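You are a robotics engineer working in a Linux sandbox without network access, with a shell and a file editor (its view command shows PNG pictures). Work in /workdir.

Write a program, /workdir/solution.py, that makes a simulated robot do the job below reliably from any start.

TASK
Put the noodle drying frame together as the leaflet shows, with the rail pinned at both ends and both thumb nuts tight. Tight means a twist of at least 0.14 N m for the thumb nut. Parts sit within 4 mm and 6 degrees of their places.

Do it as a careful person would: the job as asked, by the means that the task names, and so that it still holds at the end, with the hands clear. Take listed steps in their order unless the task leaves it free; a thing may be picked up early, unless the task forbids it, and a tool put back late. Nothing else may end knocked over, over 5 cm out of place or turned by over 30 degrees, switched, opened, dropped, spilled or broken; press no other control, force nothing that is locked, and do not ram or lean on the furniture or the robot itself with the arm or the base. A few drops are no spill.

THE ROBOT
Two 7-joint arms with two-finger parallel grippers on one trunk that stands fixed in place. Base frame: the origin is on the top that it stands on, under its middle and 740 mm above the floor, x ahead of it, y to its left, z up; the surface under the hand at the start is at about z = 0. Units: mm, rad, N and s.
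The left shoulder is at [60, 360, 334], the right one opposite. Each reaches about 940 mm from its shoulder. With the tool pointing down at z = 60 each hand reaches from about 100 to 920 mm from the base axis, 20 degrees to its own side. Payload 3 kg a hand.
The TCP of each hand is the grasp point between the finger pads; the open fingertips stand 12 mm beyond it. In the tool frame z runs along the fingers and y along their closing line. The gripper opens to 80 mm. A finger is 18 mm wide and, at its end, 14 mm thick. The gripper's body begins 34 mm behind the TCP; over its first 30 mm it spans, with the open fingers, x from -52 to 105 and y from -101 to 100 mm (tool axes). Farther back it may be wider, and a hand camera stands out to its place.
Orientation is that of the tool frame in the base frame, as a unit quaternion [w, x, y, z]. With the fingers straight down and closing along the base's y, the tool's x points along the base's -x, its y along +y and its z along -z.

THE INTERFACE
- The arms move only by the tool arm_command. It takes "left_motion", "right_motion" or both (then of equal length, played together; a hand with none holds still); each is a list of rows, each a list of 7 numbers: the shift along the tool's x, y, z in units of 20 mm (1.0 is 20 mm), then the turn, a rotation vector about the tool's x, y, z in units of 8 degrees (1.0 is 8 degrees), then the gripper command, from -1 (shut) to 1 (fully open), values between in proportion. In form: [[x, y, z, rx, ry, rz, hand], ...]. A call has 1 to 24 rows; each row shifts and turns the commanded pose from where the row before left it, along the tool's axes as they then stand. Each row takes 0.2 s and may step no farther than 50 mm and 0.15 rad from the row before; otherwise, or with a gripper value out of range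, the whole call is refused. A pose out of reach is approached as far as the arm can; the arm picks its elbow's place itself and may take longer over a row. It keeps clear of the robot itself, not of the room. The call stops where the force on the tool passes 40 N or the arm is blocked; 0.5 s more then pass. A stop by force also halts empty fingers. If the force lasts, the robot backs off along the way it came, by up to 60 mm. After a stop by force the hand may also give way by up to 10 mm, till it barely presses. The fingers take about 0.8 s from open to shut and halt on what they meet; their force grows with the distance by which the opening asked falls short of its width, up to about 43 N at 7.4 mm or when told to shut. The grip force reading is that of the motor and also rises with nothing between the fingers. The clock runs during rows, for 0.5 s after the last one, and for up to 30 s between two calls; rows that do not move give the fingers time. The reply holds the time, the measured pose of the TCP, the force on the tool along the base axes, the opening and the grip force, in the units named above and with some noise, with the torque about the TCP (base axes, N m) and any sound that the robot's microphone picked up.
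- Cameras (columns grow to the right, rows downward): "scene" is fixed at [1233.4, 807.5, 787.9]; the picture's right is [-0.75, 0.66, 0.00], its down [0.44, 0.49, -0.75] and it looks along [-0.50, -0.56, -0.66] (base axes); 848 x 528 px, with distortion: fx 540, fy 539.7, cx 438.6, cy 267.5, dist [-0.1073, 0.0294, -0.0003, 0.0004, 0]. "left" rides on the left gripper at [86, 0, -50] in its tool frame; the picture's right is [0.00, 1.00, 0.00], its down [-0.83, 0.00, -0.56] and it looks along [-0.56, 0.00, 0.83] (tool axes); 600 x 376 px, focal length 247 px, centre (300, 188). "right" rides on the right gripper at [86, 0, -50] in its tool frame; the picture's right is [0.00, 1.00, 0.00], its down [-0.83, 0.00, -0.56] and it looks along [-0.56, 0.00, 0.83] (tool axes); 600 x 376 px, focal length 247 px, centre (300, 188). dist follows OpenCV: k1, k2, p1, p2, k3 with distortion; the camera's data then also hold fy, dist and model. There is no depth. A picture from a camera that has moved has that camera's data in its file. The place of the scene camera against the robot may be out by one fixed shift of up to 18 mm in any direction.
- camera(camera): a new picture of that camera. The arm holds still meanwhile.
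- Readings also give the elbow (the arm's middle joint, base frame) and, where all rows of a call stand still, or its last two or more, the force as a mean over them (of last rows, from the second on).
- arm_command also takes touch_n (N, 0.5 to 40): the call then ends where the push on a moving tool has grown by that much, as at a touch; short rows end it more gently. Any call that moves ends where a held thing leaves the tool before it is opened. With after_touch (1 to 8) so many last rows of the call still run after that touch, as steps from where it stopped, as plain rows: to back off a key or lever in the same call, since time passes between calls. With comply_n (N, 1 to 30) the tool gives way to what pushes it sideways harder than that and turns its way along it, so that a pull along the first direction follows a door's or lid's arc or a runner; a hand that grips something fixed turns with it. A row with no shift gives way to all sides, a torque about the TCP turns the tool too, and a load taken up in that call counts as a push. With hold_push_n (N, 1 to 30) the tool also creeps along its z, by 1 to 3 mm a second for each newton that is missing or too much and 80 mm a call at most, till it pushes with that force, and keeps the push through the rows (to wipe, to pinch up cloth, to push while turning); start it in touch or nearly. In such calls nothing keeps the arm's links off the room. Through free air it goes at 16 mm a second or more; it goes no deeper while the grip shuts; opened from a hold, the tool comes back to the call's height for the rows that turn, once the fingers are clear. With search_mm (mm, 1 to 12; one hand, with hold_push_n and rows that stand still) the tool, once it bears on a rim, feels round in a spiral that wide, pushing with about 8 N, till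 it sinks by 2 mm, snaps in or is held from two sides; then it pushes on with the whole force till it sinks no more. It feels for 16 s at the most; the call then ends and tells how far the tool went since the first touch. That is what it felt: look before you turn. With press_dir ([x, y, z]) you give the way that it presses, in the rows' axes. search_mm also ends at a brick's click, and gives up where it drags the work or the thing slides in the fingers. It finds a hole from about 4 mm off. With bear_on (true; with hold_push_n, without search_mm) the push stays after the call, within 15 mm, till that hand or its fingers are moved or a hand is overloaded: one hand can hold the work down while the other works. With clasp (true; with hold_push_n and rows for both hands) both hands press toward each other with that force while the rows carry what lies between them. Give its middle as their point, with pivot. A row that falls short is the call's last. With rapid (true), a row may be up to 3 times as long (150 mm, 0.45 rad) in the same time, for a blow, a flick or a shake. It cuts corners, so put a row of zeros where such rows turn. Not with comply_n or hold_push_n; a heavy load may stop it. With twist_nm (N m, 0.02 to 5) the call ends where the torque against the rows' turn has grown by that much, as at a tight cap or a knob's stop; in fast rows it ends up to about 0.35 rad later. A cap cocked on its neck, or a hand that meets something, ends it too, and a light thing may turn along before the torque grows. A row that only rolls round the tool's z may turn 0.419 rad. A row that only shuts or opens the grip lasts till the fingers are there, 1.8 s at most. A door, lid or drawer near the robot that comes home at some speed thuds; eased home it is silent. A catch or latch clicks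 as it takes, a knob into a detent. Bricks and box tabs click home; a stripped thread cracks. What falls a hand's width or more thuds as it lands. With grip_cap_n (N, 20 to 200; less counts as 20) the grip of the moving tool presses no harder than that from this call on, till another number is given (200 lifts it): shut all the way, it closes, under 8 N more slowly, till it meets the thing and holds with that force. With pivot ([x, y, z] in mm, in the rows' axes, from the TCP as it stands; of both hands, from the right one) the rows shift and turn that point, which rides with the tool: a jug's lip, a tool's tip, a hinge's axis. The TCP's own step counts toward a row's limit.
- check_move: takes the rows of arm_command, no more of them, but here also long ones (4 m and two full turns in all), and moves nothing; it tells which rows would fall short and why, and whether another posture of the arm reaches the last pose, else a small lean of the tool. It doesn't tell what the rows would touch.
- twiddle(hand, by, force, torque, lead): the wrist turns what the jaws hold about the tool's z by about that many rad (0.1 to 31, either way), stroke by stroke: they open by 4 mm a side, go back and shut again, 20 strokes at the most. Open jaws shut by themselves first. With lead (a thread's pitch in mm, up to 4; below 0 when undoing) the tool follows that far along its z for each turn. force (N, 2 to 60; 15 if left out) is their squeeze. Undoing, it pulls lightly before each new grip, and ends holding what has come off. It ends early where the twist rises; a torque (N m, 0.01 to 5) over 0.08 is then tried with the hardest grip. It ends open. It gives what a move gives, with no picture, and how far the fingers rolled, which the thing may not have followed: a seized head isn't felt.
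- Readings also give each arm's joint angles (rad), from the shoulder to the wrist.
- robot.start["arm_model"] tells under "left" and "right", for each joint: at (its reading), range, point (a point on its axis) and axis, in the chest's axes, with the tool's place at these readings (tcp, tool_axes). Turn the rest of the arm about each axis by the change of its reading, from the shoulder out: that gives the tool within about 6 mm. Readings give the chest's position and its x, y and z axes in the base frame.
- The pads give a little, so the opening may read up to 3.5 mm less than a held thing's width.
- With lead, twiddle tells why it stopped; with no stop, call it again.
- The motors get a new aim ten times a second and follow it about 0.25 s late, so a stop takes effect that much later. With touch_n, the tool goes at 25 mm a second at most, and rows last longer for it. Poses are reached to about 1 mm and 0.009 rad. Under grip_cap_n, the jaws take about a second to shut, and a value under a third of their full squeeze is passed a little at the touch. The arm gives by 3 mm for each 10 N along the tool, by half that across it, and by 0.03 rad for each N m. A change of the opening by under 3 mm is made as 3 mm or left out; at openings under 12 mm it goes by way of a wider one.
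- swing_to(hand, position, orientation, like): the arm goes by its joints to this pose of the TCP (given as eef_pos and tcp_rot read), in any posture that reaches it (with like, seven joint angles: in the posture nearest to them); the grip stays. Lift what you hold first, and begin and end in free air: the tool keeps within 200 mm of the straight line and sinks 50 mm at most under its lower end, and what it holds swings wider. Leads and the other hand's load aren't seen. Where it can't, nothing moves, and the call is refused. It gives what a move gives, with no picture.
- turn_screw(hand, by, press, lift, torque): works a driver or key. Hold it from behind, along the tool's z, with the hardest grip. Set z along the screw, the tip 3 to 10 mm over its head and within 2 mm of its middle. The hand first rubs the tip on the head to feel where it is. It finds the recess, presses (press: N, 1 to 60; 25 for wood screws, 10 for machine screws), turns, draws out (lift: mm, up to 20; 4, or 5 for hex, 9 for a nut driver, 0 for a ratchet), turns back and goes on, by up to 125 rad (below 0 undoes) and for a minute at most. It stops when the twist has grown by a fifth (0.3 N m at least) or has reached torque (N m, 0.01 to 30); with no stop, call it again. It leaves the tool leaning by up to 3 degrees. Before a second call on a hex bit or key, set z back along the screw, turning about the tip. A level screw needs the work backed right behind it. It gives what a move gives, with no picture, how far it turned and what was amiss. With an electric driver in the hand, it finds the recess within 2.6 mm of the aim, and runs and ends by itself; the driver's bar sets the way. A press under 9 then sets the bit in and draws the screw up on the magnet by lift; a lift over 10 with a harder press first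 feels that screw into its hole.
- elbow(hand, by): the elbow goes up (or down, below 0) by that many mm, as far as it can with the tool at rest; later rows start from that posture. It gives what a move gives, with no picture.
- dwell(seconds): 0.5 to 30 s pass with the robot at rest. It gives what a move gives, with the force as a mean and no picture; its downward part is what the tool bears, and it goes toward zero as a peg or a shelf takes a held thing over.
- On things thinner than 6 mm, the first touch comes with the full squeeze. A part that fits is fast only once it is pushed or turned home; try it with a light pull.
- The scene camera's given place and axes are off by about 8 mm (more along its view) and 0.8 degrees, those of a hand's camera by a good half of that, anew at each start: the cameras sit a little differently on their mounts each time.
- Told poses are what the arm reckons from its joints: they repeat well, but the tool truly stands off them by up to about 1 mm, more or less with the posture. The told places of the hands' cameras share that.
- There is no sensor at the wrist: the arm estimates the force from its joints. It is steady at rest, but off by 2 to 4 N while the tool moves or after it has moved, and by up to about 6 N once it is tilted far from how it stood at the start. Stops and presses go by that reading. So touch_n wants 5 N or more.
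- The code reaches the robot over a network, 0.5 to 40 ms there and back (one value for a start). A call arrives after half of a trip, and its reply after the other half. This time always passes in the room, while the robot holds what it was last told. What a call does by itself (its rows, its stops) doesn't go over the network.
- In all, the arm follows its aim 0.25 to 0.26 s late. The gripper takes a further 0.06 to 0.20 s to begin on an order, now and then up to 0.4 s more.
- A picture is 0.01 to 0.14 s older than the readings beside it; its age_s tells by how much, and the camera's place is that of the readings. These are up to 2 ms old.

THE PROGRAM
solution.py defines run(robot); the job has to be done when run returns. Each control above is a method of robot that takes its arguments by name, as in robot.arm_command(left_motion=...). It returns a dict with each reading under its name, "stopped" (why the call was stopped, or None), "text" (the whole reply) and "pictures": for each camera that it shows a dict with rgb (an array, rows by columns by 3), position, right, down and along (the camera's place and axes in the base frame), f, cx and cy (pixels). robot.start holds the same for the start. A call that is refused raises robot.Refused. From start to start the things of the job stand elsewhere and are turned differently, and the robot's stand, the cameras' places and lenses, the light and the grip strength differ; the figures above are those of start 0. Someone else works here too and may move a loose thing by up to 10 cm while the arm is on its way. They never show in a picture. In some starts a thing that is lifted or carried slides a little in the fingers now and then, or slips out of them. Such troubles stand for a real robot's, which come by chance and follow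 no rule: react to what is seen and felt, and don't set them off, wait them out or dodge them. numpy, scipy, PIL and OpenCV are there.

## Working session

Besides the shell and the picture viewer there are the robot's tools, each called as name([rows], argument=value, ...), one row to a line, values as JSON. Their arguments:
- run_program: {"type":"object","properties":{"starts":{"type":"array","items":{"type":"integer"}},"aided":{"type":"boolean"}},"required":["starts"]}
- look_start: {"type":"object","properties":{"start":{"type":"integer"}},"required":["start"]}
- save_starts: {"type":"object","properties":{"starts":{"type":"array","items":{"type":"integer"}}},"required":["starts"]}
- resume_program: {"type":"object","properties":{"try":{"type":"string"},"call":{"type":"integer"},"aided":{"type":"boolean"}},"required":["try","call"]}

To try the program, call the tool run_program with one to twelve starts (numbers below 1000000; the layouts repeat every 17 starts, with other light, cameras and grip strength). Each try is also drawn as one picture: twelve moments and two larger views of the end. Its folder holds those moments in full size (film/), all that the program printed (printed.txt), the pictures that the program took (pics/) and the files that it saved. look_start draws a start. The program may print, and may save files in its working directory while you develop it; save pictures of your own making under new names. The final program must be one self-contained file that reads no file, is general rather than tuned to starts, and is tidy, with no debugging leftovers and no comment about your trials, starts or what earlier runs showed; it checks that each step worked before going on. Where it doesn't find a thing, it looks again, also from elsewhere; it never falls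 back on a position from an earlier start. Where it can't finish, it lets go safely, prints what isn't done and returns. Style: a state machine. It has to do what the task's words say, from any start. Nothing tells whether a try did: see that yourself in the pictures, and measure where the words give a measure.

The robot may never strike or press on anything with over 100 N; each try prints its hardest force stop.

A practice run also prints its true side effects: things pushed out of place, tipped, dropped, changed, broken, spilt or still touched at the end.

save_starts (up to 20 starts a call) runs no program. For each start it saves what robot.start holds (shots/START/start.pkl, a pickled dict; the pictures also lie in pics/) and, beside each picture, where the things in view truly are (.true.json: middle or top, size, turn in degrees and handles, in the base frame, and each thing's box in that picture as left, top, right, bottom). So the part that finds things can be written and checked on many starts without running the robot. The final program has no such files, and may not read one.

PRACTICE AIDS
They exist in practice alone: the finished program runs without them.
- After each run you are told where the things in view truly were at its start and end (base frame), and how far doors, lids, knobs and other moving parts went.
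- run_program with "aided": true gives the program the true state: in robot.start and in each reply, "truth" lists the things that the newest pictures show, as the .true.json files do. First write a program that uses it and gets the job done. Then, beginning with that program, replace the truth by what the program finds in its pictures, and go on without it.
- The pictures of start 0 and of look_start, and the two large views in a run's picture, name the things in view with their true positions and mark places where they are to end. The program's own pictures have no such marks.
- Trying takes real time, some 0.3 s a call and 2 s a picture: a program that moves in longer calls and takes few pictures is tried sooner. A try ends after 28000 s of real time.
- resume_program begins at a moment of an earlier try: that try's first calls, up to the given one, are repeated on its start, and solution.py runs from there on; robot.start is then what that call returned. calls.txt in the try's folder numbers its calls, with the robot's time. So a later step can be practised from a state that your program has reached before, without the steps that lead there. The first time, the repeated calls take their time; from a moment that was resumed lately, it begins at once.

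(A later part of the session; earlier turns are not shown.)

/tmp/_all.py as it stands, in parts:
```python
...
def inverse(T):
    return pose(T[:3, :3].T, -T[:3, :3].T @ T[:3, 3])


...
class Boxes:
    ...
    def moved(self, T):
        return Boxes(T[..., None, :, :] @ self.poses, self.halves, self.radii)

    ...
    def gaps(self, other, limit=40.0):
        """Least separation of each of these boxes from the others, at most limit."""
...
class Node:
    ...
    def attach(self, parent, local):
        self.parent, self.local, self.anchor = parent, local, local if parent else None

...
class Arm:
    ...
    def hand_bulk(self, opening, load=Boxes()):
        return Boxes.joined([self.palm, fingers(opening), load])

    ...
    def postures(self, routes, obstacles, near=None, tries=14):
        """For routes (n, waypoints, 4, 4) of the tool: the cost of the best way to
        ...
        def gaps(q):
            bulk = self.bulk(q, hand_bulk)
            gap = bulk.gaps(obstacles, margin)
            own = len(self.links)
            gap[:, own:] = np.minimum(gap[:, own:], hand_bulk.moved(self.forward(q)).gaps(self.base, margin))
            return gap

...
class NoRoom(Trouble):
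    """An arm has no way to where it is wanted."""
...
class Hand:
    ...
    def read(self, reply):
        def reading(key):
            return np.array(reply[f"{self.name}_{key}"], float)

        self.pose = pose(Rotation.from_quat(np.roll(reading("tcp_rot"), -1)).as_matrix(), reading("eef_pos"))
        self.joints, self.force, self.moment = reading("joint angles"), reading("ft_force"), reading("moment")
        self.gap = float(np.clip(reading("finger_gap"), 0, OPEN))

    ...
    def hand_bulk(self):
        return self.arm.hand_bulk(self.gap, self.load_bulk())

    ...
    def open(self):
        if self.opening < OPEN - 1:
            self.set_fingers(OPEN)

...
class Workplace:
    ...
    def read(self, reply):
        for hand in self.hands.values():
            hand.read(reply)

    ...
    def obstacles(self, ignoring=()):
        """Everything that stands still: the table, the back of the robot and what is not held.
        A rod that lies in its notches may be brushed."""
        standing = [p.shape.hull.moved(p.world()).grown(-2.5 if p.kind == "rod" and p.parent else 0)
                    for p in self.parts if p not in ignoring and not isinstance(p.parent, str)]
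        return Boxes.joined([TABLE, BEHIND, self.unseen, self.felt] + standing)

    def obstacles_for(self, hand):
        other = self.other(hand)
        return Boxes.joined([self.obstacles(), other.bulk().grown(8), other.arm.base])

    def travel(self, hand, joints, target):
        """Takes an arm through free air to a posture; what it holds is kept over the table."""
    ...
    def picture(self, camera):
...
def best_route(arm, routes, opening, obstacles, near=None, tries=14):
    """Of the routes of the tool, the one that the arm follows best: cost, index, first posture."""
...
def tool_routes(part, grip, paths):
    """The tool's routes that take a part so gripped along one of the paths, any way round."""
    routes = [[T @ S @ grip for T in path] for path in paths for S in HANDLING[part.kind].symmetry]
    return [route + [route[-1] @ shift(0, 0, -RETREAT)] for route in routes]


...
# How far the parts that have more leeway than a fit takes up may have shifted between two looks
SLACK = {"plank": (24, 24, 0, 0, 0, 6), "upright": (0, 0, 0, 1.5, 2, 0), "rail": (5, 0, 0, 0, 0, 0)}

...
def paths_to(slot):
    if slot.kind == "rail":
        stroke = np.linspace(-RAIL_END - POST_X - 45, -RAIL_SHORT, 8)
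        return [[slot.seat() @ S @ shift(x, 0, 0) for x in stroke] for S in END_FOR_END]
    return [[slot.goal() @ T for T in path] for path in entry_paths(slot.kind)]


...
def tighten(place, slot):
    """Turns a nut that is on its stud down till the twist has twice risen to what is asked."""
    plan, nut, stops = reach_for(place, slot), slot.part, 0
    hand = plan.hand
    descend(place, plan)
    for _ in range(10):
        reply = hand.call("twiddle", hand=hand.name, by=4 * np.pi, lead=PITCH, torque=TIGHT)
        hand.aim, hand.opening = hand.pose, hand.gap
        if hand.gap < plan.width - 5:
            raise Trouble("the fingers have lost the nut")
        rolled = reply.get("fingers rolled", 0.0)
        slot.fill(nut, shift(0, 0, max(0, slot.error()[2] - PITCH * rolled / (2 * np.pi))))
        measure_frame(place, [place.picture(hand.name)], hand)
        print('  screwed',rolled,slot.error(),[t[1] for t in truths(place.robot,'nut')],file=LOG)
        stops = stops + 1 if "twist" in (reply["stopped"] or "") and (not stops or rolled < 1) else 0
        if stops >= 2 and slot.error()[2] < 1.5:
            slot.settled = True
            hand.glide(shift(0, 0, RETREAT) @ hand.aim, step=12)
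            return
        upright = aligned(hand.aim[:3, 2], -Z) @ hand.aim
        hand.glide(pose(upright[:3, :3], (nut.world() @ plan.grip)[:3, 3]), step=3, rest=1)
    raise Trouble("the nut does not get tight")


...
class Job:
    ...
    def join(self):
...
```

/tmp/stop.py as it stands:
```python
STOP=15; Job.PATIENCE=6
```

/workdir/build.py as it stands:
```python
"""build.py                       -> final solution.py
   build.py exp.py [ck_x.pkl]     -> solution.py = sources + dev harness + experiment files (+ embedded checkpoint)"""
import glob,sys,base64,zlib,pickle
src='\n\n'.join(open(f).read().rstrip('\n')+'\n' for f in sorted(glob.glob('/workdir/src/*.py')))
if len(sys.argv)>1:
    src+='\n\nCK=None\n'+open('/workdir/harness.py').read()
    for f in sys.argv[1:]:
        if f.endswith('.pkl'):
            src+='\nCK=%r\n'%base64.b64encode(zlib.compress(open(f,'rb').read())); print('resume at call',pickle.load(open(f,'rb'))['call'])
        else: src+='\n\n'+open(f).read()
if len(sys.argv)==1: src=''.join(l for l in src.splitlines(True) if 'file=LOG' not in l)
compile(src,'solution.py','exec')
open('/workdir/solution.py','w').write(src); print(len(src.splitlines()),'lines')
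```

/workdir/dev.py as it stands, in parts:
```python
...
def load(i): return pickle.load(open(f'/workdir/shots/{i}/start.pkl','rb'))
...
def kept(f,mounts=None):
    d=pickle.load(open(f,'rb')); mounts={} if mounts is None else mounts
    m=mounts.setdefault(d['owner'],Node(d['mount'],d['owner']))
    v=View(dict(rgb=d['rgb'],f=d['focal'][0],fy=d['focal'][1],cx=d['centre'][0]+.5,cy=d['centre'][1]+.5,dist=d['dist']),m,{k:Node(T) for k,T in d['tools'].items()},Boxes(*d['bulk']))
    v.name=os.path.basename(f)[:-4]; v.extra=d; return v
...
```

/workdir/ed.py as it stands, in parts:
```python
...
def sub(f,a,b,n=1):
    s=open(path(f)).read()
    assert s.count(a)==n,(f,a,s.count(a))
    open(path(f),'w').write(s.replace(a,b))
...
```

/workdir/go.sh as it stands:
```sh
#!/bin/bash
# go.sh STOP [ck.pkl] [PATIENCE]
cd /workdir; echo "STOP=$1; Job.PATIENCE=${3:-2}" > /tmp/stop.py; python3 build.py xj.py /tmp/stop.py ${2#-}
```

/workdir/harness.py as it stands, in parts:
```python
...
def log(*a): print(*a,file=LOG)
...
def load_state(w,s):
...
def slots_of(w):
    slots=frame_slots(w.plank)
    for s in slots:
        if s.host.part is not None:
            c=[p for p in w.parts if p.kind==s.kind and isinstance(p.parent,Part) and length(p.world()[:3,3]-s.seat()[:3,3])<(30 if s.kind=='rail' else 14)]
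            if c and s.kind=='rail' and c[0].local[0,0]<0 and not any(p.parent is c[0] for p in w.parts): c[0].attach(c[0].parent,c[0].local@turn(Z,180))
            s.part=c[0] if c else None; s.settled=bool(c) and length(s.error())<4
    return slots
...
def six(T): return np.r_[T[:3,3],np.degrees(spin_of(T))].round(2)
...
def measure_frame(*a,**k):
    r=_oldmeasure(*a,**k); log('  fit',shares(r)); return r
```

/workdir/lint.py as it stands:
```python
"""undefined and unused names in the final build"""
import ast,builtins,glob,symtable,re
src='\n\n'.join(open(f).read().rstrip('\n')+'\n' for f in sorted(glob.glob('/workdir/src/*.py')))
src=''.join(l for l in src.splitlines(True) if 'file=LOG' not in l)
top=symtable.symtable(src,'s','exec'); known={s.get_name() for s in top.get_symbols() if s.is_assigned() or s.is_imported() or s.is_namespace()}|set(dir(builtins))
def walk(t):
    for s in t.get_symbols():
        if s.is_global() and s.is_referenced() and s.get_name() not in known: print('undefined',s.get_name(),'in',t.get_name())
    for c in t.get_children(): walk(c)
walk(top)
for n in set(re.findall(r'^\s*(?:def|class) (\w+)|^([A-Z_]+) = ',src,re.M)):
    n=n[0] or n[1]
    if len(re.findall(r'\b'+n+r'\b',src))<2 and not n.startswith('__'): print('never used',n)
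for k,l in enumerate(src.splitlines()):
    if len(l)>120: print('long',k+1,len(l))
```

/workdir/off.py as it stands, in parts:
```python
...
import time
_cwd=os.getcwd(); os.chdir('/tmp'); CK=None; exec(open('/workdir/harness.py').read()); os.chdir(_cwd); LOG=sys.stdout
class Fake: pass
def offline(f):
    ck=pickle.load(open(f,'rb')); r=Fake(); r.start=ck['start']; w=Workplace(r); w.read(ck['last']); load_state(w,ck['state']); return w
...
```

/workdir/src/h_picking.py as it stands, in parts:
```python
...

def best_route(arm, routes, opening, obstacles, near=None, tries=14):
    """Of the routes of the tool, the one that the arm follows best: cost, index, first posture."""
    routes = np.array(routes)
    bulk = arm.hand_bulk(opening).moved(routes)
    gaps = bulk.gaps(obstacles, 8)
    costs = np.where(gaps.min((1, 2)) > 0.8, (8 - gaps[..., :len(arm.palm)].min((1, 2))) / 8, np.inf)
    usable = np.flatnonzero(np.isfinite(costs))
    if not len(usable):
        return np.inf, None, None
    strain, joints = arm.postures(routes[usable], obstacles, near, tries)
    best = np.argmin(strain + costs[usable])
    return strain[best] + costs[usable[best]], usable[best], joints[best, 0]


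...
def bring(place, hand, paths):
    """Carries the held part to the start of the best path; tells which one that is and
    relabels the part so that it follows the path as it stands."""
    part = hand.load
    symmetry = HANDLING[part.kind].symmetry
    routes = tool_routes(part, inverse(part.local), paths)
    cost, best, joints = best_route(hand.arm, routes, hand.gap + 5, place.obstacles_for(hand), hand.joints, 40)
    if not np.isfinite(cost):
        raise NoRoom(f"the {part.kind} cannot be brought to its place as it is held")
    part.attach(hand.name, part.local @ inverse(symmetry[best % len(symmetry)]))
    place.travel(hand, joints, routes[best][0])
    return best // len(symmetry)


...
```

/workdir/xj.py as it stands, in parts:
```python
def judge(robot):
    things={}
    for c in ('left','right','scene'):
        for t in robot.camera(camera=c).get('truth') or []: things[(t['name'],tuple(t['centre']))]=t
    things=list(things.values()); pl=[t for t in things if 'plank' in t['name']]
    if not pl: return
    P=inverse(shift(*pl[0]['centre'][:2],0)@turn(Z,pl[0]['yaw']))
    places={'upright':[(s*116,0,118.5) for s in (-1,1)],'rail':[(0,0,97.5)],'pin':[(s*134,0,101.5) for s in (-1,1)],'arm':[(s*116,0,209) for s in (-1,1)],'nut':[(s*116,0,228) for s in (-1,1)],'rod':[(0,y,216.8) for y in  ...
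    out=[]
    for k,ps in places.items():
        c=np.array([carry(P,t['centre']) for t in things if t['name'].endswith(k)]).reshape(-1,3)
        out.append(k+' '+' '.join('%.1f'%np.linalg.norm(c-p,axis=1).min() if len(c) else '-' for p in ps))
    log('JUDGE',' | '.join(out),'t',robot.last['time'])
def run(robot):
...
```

View /workdir/v/a.png

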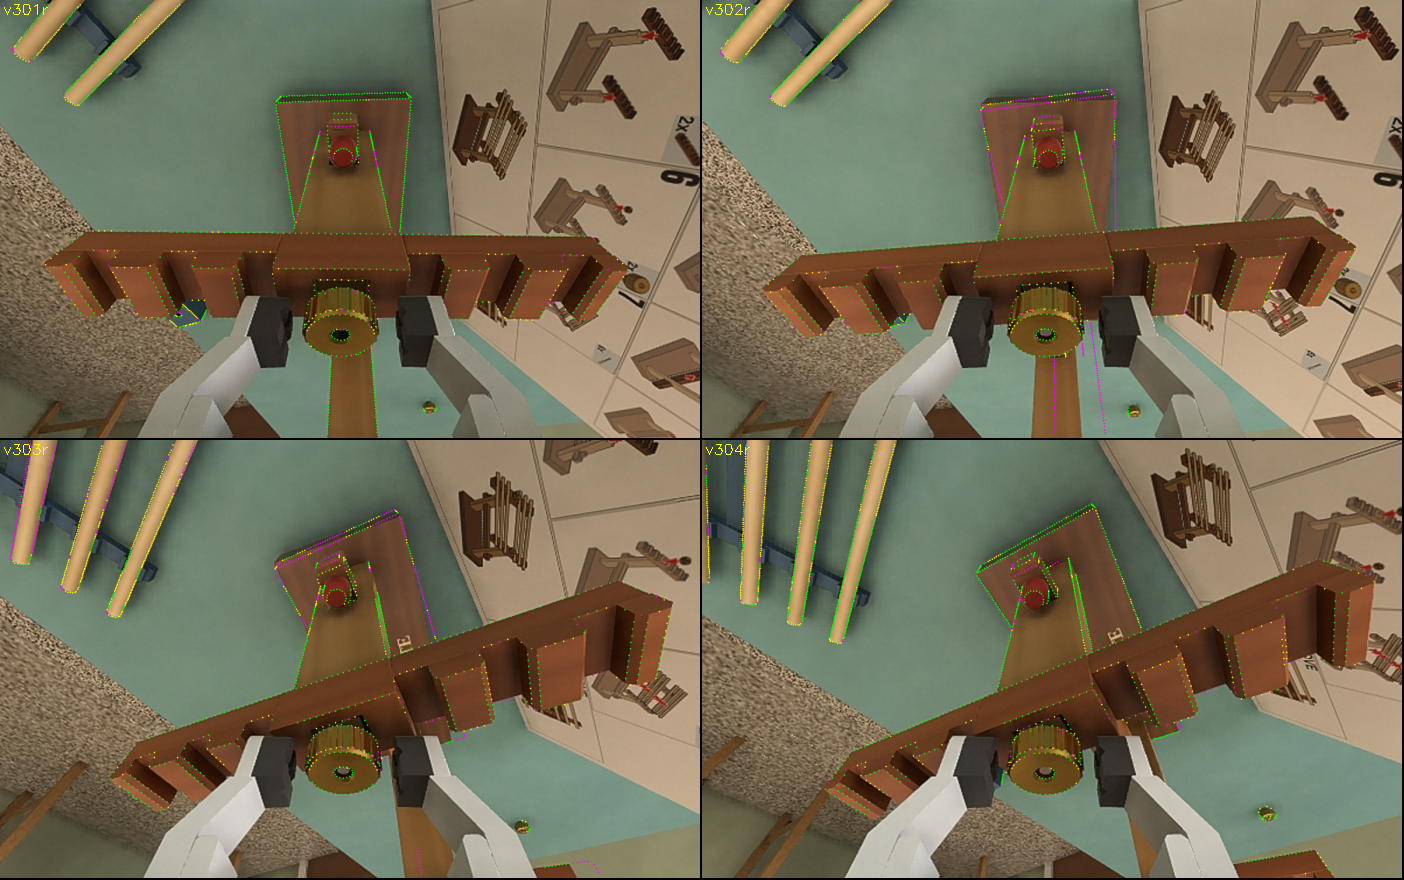

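```bash
cd /workdir && cat ed.py && cat > e_.py <<'EOF'
from ed import *
sub('i_','''SLACK = {"plank": (24, 24, 0, 0, 0, 6), "upright": (0, 0, 0, 1.5, 2, 0), "rail": (5, 0, 0, 0, 0, 0)}''',
'''SLACK = {"plank": (24, 24, 0, 0, 0, 6), "upright": (0, 0, 0, 1.5, 2, 0), "rail": (5, 0, 0, 0, 0, 0),
         "arm": (0, 0, 0, 0, 0, 6)}''')
sub('i_','''        measure_frame(place, [place.picture(hand.name)], hand)
        print('  screwed\'''','''        measure_frame(place, [place.picture("scene"), place.picture(hand.name)], hand)
        print('  screwed\'''')
EOF
python3 e_.py && python3 - <<'EOF'
s=open('/workdir/harness.py').read()
s=s.replace("""    log('JUDGE',' | '.join(out),'t',robot.last['time'])""","""    ang={k:[round((t['yaw']-pl[0]['yaw']+90)%180-90) for t in things if t['name'].endswith(k)] for k in ('upright','rail','arm','rod')}
    log('JUDGE',' | '.join(out),'t',robot.last['time'],'yaw',*ang.values())""")
open('/workdir/harness.py','w').write(s)
EOF
cat dev.py | head -60; cat off.py
```

```text
import glob
def path(f): return glob.glob('/workdir/src/'+f.split('.')[0]+'*')[0]
def sub(f,a,b,n=1):
    s=open(path(f)).read()
    assert s.count(a)==n,(f,a,s.count(a))
    open(path(f),'w').write(s.replace(a,b))
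def between(f,a,b,new):
    s=open(path(f)).read(); i=s.index(a); j=s.index(b,i) if b else len(s)
    open(path(f),'w').write(s[:i]+new+s[j:])
import glob,os,pickle,json,sys
LOG=sys.stdout
_src=''.join(open(f).read()+'\n\n' for f in sorted(glob.glob('/workdir/src/*.py')))
open('/tmp/_all.py','w').write(_src)
exec(compile(_src,'/tmp/_all.py','exec'))
np.set_printoptions(precision=2,suppress=True,linewidth=170)
def pk(f): return pickle.load(open(f,'rb'))['pic']
def load(i): return pickle.load(open(f'/workdir/shots/{i}/start.pkl','rb'))
def truth(i):
    d={}
    for c in ('scene','left','right'):
        for t in json.load(open(f'/workdir/shots/{i}/pics/000_{c}.true.json'))['things']:
            d[(t['name'],tuple(t['centre']))]=t
    return [d[k] for k in sorted(d)]
def draw(view,parts,sc=2,crop=None):
    im=cv2.resize(view.rgb,None,fx=sc,fy=sc,interpolation=cv2.INTER_CUBIC)
    for p in parts:
        m=view.match(p,parts,1.5)
        px=view.project(carry(p.world(view.tools),m.points))
        for q,e in zip(px,m.errors):
            cv2.circle(im,tuple(int(round(x)) for x in (q+.5)*sc-.5),1,(0,255,0) if abs(e)<.5 else (255,255,0) if abs(e)<1 else (255,0,255),-1)
    if crop: im=im[crop[1]*sc:crop[3]*sc,crop[0]*sc:crop[2]*sc]
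    return im
def save(ims,out='/workdir/v/a.png',cols=2):
    h=max(i.shape[0] for i in ims); w=max(i.shape[1] for i in ims)
    ims=[np.pad(i,((0,h-i.shape[0]+2),(0,w-i.shape[1]+2),(0,0))) for i in ims]
    while len(ims)%cols: ims.append(ims[0]*0)
    cv2.imwrite(out,np.vstack([np.hstack(ims[k:k+cols]) for k in range(0,len(ims),cols)])[...,::-1])
def face(view,T,o,eu,ev,u0,u1,v0,v1,s=10,grid=5):
    us=(np.arange(u0*s,u1*s)+0.)/s; vs=np.arange(v0*s,v1*s)/s
    V,U=np.meshgrid(vs,us,indexing='ij')
    P=carry(T,np.array(o,float)+U[...,None]*np.array(eu,float)+V[...,None]*np.array(ev,float))
    im=cv2.remap(view.rgb,view.project(P).astype('f4'),None,cv2.INTER_CUBIC)
    ov=im.copy(); gu=range(int(np.ceil(u0/grid))*grid,int(u1),grid); gv=range(int(np.ceil(v0/grid))*grid,int(v1),grid)
    for u in gu: ov[:,int((u-u0)*s)]=(0,255,255)
    for v in gv: ov[int((v-v0)*s)]=(0,255,255)
    im=cv2.addWeighted(im,.7,ov,.3,0)
    for u in gu: cv2.putText(im,str(u),(int((u-u0)*s)+1,10),0,.35,(255,255,255),1)
    for v in gv: cv2.putText(im,str(v),(0,int((v-v0)*s)-1),0,.35,(255,255,255),1)
    return im
def kept(f,mounts=None):
    d=pickle.load(open(f,'rb')); mounts={} if mounts is None else mounts
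    m=mounts.setdefault(d['owner'],Node(d['mount'],d['owner']))
    v=View(dict(rgb=d['rgb'],f=d['focal'][0],fy=d['focal'][1],cx=d['centre'][0]+.5,cy=d['centre'][1]+.5,dist=d['dist']),m,{k:Node(T) for k,T in d['tools'].items()},Boxes(*d['bulk']))
    v.name=os.path.basename(f)[:-4]; v.extra=d; return v
def fitin(im,w=540):
    return cv2.resize(im,(w,int(w*im.shape[0]/im.shape[1])),interpolation=cv2.INTER_AREA)
def stateparts(s):
    P=[Part(k,T) for k,T,_,_ in s['parts']]
    for p,(_,_,par,ex) in zip(P,s['parts']): p.parent=P[par] if isinstance(par,int) else par
    return P
def withstate(f):
    v=kept(f); s=v.extra['state']; v.table_colour=s['colours'].get(v.mount.parent or 'scene'); return v,stateparts(s)
from dev import *
import time
_cwd=os.getcwd(); os.chdir('/tmp'); CK=None; exec(open('/workdir/harness.py').read()); os.chdir(_cwd); LOG=sys.stdout
class Fake: pass
def offline(f):
    ck=pickle.load(open(f,'rb')); r=Fake(); r.start=ck['start']; w=Workplace(r); w.read(ck['last']); load_state(w,ck['state']); return w
def why(hand,route,opening,obst):
    route=np.array(route); g=hand.arm.hand_bulk(opening).moved(route).gaps(obst,8)
    c,q=hand.arm.postures(route[None],obst,None,30); c2,q2=hand.arm.postures(route[None],Boxes(),None,30)
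    return 'gaps',g.min(1).round(1),'box',g.argmin(1),'cost',c.round(2),'free',c2.round(2)
```

```bash
cd /workdir && cat > t_.py <<'EOF'
from off import *
import dev; dev.six=six
d='runs/035_start63/'
for n in (302,303,304):
    w=offline(d+'ck_08.pkl')
    load_state(w,pickle.load(open(d+'v301r.pkl','rb'))['state'])
    vs=[]
    for f in (d+'v299s.pkl',glob.glob(d+f'v{n}?.pkl')[0]):
        v=kept(f); v.table_colour=w.table_colours[v.mount.parent or 'scene']; v.mount=w.hands[v.mount.parent].mount if v.mount.parent else w.scene_mount; vs.append(v)
    t=time.time(); measure_frame(w,vs,w.hands['right']); print(n,round(time.time()-t,2),six(w.plank.local),[six(p.local)[5] for p in w.parts if p.kind in('arm','upright')])
EOF
python3 t_.py
```

```text
SHIFTED arm [  0.1   -0.56 170.33   0.24   0.31  -1.53] [  0.54  -0.14 170.28  -0.01  -0.37   2.5 ] 612 835
  fit plank 0.99/165 upright 0.89/54,0.98/58 rail 0.90/70 arm 0.94/385,0.93/31 nut 0.90/99 pin 0.87/19
302 1.1 [572.9  166.85   0.51  -0.     0.01  78.11] [np.float64(1.4), np.float64(-0.19), np.float64(2.5), np.float64(0.24)]
SHIFTED arm [ -0.05  -0.44 170.41  -0.08   0.72  -1.77] [  0.42  -0.14 170.39  -0.06  -0.49   2.03] 590 791
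  fit plank 0.99/164 upright 0.93/51,0.97/39 rail 0.89/72 arm 0.93/359,0.91/38 nut 0.88/102 pin 0.90/18
303 1.08 [572.49 167.21   0.22  -0.     0.02  78.11] [np.float64(1.51), np.float64(-0.24), np.float64(2.03), np.float64(0.33)]
SHIFTED arm [ -0.18  -0.42 170.3    0.02   0.59  -0.71] [  0.48  -0.23 170.29  -0.05  -0.58   0.9 ] 659 801
  fit plank 0.98/164 upright 0.95/68,0.95/28 rail 0.89/77 arm 0.93/350,0.96/50 nut 0.91/96 pin 0.85/20
304 1.1 [572.86 167.01   0.51  -0.     0.02  78.1 ] [np.float64(-0.5), np.float64(-0.3), np.float64(0.9), np.float64(0.26)]
```

```bash
cd /workdir && grep -H "PLAN nut" runs/03[2-5]*/log.txt | grep False | sed -E 's/runs.//; s/.log.txt:PLAN nut//; s/ +/ /g; s/cpu.*//' | awk '{ if ($0 !~ / 16\. /) print }' | cut -c1-150; grep -h TROUBLE runs/03[2-5]*/log.txt | sort | uniq -c | sort -rn
```

```text
032_start31 left 2.66 [848.96 68.6 -0.01] [ -2. 3.46 18.85 128.75 -74.33 53.33] False 
032_start31 left 0.2 [413.66 656.34 12.4 ] [ -8. 0. 8. -127.28 -0. -127.28] False 
032_start32 right 2.42 [827.04 -57.05 -0. ] [ -2.6 -1.5 18.99 -158.07 -42.36 -49.84] False 
032_start33 left 2.89 [836.28 60.39 -0. ] [ -0.78 2.9 18.99 122.3 -93.84 38.56] False 
032_start43 left 0.32 [516. 482. 0.] [ 0. 0. 17.92 21.55 -163.69 2.84] False 
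033_start26 left 0.35 [516. 482. 0.] [ 0. 0. 17.92 42.81 -159.78 5.64] False 
033_start37 right 1.49 [814.18 -41.83 -0. ] [ -2.6 -1.5 18.99 -158.07 -42.36 -49.84] False 
033_start46 right 2.49 [825.05 -1.3 -0. ] [ -2.6 -1.5 18.99 -158.07 -42.36 -49.84] False 
034_start38 right 0.56 [ 408. -670. 0.] [ 0. 0. 17.92 -56.69 -155.75 -7.46] False 
034_start48 left 1.79 [696. 418. 12.4] [ -9.92 0. 8. -0. 105. -0. ] False 
034_start49 right 2.43 [826.94 -56.31 -0. ] [ -2.6 -1.5 18.99 -158.07 -42.36 -49.84] False 
034_start50 left 3.16 [836.28 62.66 -0. ] [ -0.52 2.95 18.99 117.44 -98.54 37.03] False 
034_start50 right 0.77 [ 444. -101.73 16.07] [-9.58 0. 5.43 -0. 90. -0. ] False 
035_start63 right 2.64 [824.66 0.01 -0. ] [ -2.6 -1.5 18.99 -158.07 -42.36 -49.84] False 
035_start63 right 0.36 [ 480. -346. 0.] [ 0. 0. 17.92 -14.38 -164.42 -1.89] False 
     23 TROUBLE no nut can be taken to its place
     14 TROUBLE something has been moved
      8 TROUBLE the pin cannot be brought to its place as it is held
      7 TROUBLE no upright can be taken to its place
      7 TROUBLE no pin can be taken to its place
      4 TROUBLE the nut has slipped out of the fingers
      2 TROUBLE the upright has slipped out of the fingers
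      2 TROUBLE the rod does not sit in its place
      2 TROUBLE the rail has slipped out of the fingers
      2 TROUBLE the rail cannot be brought to its place as it is held
      2 TROUBLE the nut does not sit in the fingers as it should
      1 TROUBLE the rod has slipped out of the fingers
      1 TROUBLE the rod cannot be brought to its place as it is held
      1 TROUBLE the place of the arm is not where it should be
      1 TROUBLE the pin has slipped out of the fingers
      1 TROUBLE the nut does not go in
      1 TROUBLE the hand met something over the rail
      1 TROUBLE the frame is not where it was
      1 TROUBLE the fingers missed the rail
      1 TROUBLE the arm has slipped out of the fingers
      1 TROUBLE the arm does not go in
      1 TROUBLE no rod can be taken to its place
```

```bash
cd /workdir && cat > t_.py <<'EOF'
from off import *
import dev; dev.six=six
d='runs/035_start63/'
w=offline(d+'ck_05.pkl')
s=pickle.load(open(d+'v257l.pkl','rb')); load_state(w,s['state'])
hand=w.hands['left']; hand.gap=16.8
slots=slots_of(w); slot=[s for s in slots if s.kind=='pin' and not s.part][0]
print([(s.kind,bool(s.part)) for s in slots][:5])
part=hand.load; print(six(part.local),six(part.anchor))
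for name,L in (('fitted',part.local),('anchor',part.anchor)):
    routes=np.array(tool_routes(part,inverse(L),paths_to(slot)))
    ob=w.obstacles()
    g=hand.arm.hand_bulk(21.8).moved(routes).gaps(ob,8)
    m=g.min((1,2)); k=np.argsort(-m)[:12]
    c,q=hand.arm.postures(routes[k],ob,None,40)
    print(name,[(int(i),round(m[i],2),tuple(int(x) for x in np.unravel_index(g[i].argmin(),g[i].shape)),round(float(x),2)) for i,x in zip(k,c)])
print(len(hand.arm.palm))
EOF
python3 t_.py
```

```text
[('upright', True), ('upright', True), ('rail', True), ('pin', False), ('pin', True)]
[ -11.17   -0.44   12.45 -147.36    0.25 -103.15] [ -10.82    0.     13.24 -147.38    0.2  -103.18]
fitted [(1, np.float64(0.48), (5, 6), 0.23), (0, np.float64(0.46), (5, 6), 0.47), (71, np.float64(0.39), (5, 6), 1.2), (2, np.float64(-0.07), (5, 9), 0.17), (70, np.float64(-0.19), (5, 6), inf), (3, np.float64(-2.16), (5, 9), 0.67), (69, np.float64(-2.24), (5, 6), inf), (68, np.float64(-4.1), (5, 6), inf), (4, np.float64(-4.11), (5, 9), inf), (67, np.float64(-5.85), (5, 6), inf), (5, np.float64(-5.94), (5, 9), inf), (66, np.float64(-7.47), (5, 6), inf)]
anchor [(0, np.float64(0.9), (5, 9), 0.52), (1, np.float64(0.83), (5, 6), 0.23), (71, np.float64(0.82), (5, 9), 1.18), (2, np.float64(0.64), (5, 6), 0.17), (70, np.float64(0.63), (5, 9), inf), (3, np.float64(-1.23), (5, 9), 0.72), (69, np.float64(-1.42), (5, 6), inf), (4, np.float64(-3.17), (5, 9), inf), (68, np.float64(-3.43), (5, 6), inf), (5, np.float64(-4.99), (5, 9), inf), (67, np.float64(-5.24), (5, 6), inf), (6, np.float64(-6.7), (5, 9), inf)]
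6
```

```bash
cd /workdir && cat > e_.py <<'EOF'
from ed import *
sub('h_','''def best_route(arm, routes, opening, obstacles, near=None, tries=14):''','''def best_route(arm, routes, opening, obstacles, near=None, tries=14, room=0.8):''')
sub('h_','''gaps.min((1, 2)) > 0.8, (8''','''gaps.min((1, 2)) > room, (8''')
sub('h_','''    routes = tool_routes(part, inverse(part.local), paths)
    cost, best, joints = best_route(hand.arm, routes, hand.gap + 5, place.obstacles_for(hand), hand.joints, 40)
    if not np.isfinite(cost):
        raise NoRoom(f"the {part.kind} cannot be brought to its place as it is held")
    part.attach(hand.name, part.local @ inverse(symmetry[best % len(symmetry)]))
    place.travel(hand, joints, routes[best][0])
    return best // len(symmetry)
''','''    routes, obstacles = tool_routes(part, inverse(part.local), paths), place.obstacles_for(hand)
    for room in (0.8, -0.7):
        cost, best, joints = best_route(hand.arm, routes, hand.gap + 5, obstacles, hand.joints, 40, room)
        if np.isfinite(cost):
            part.attach(hand.name, part.local @ inverse(symmetry[best % len(symmetry)]))
            place.travel(hand, joints, routes[best][0])
            return best // len(symmetry)
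    raise NoRoom(f"the {part.kind} cannot be brought to its place as it is held")
''')
EOF
python3 e_.py && ./go.sh 15 - 8 && python3 lint.py
```

```text
2749 lines
```

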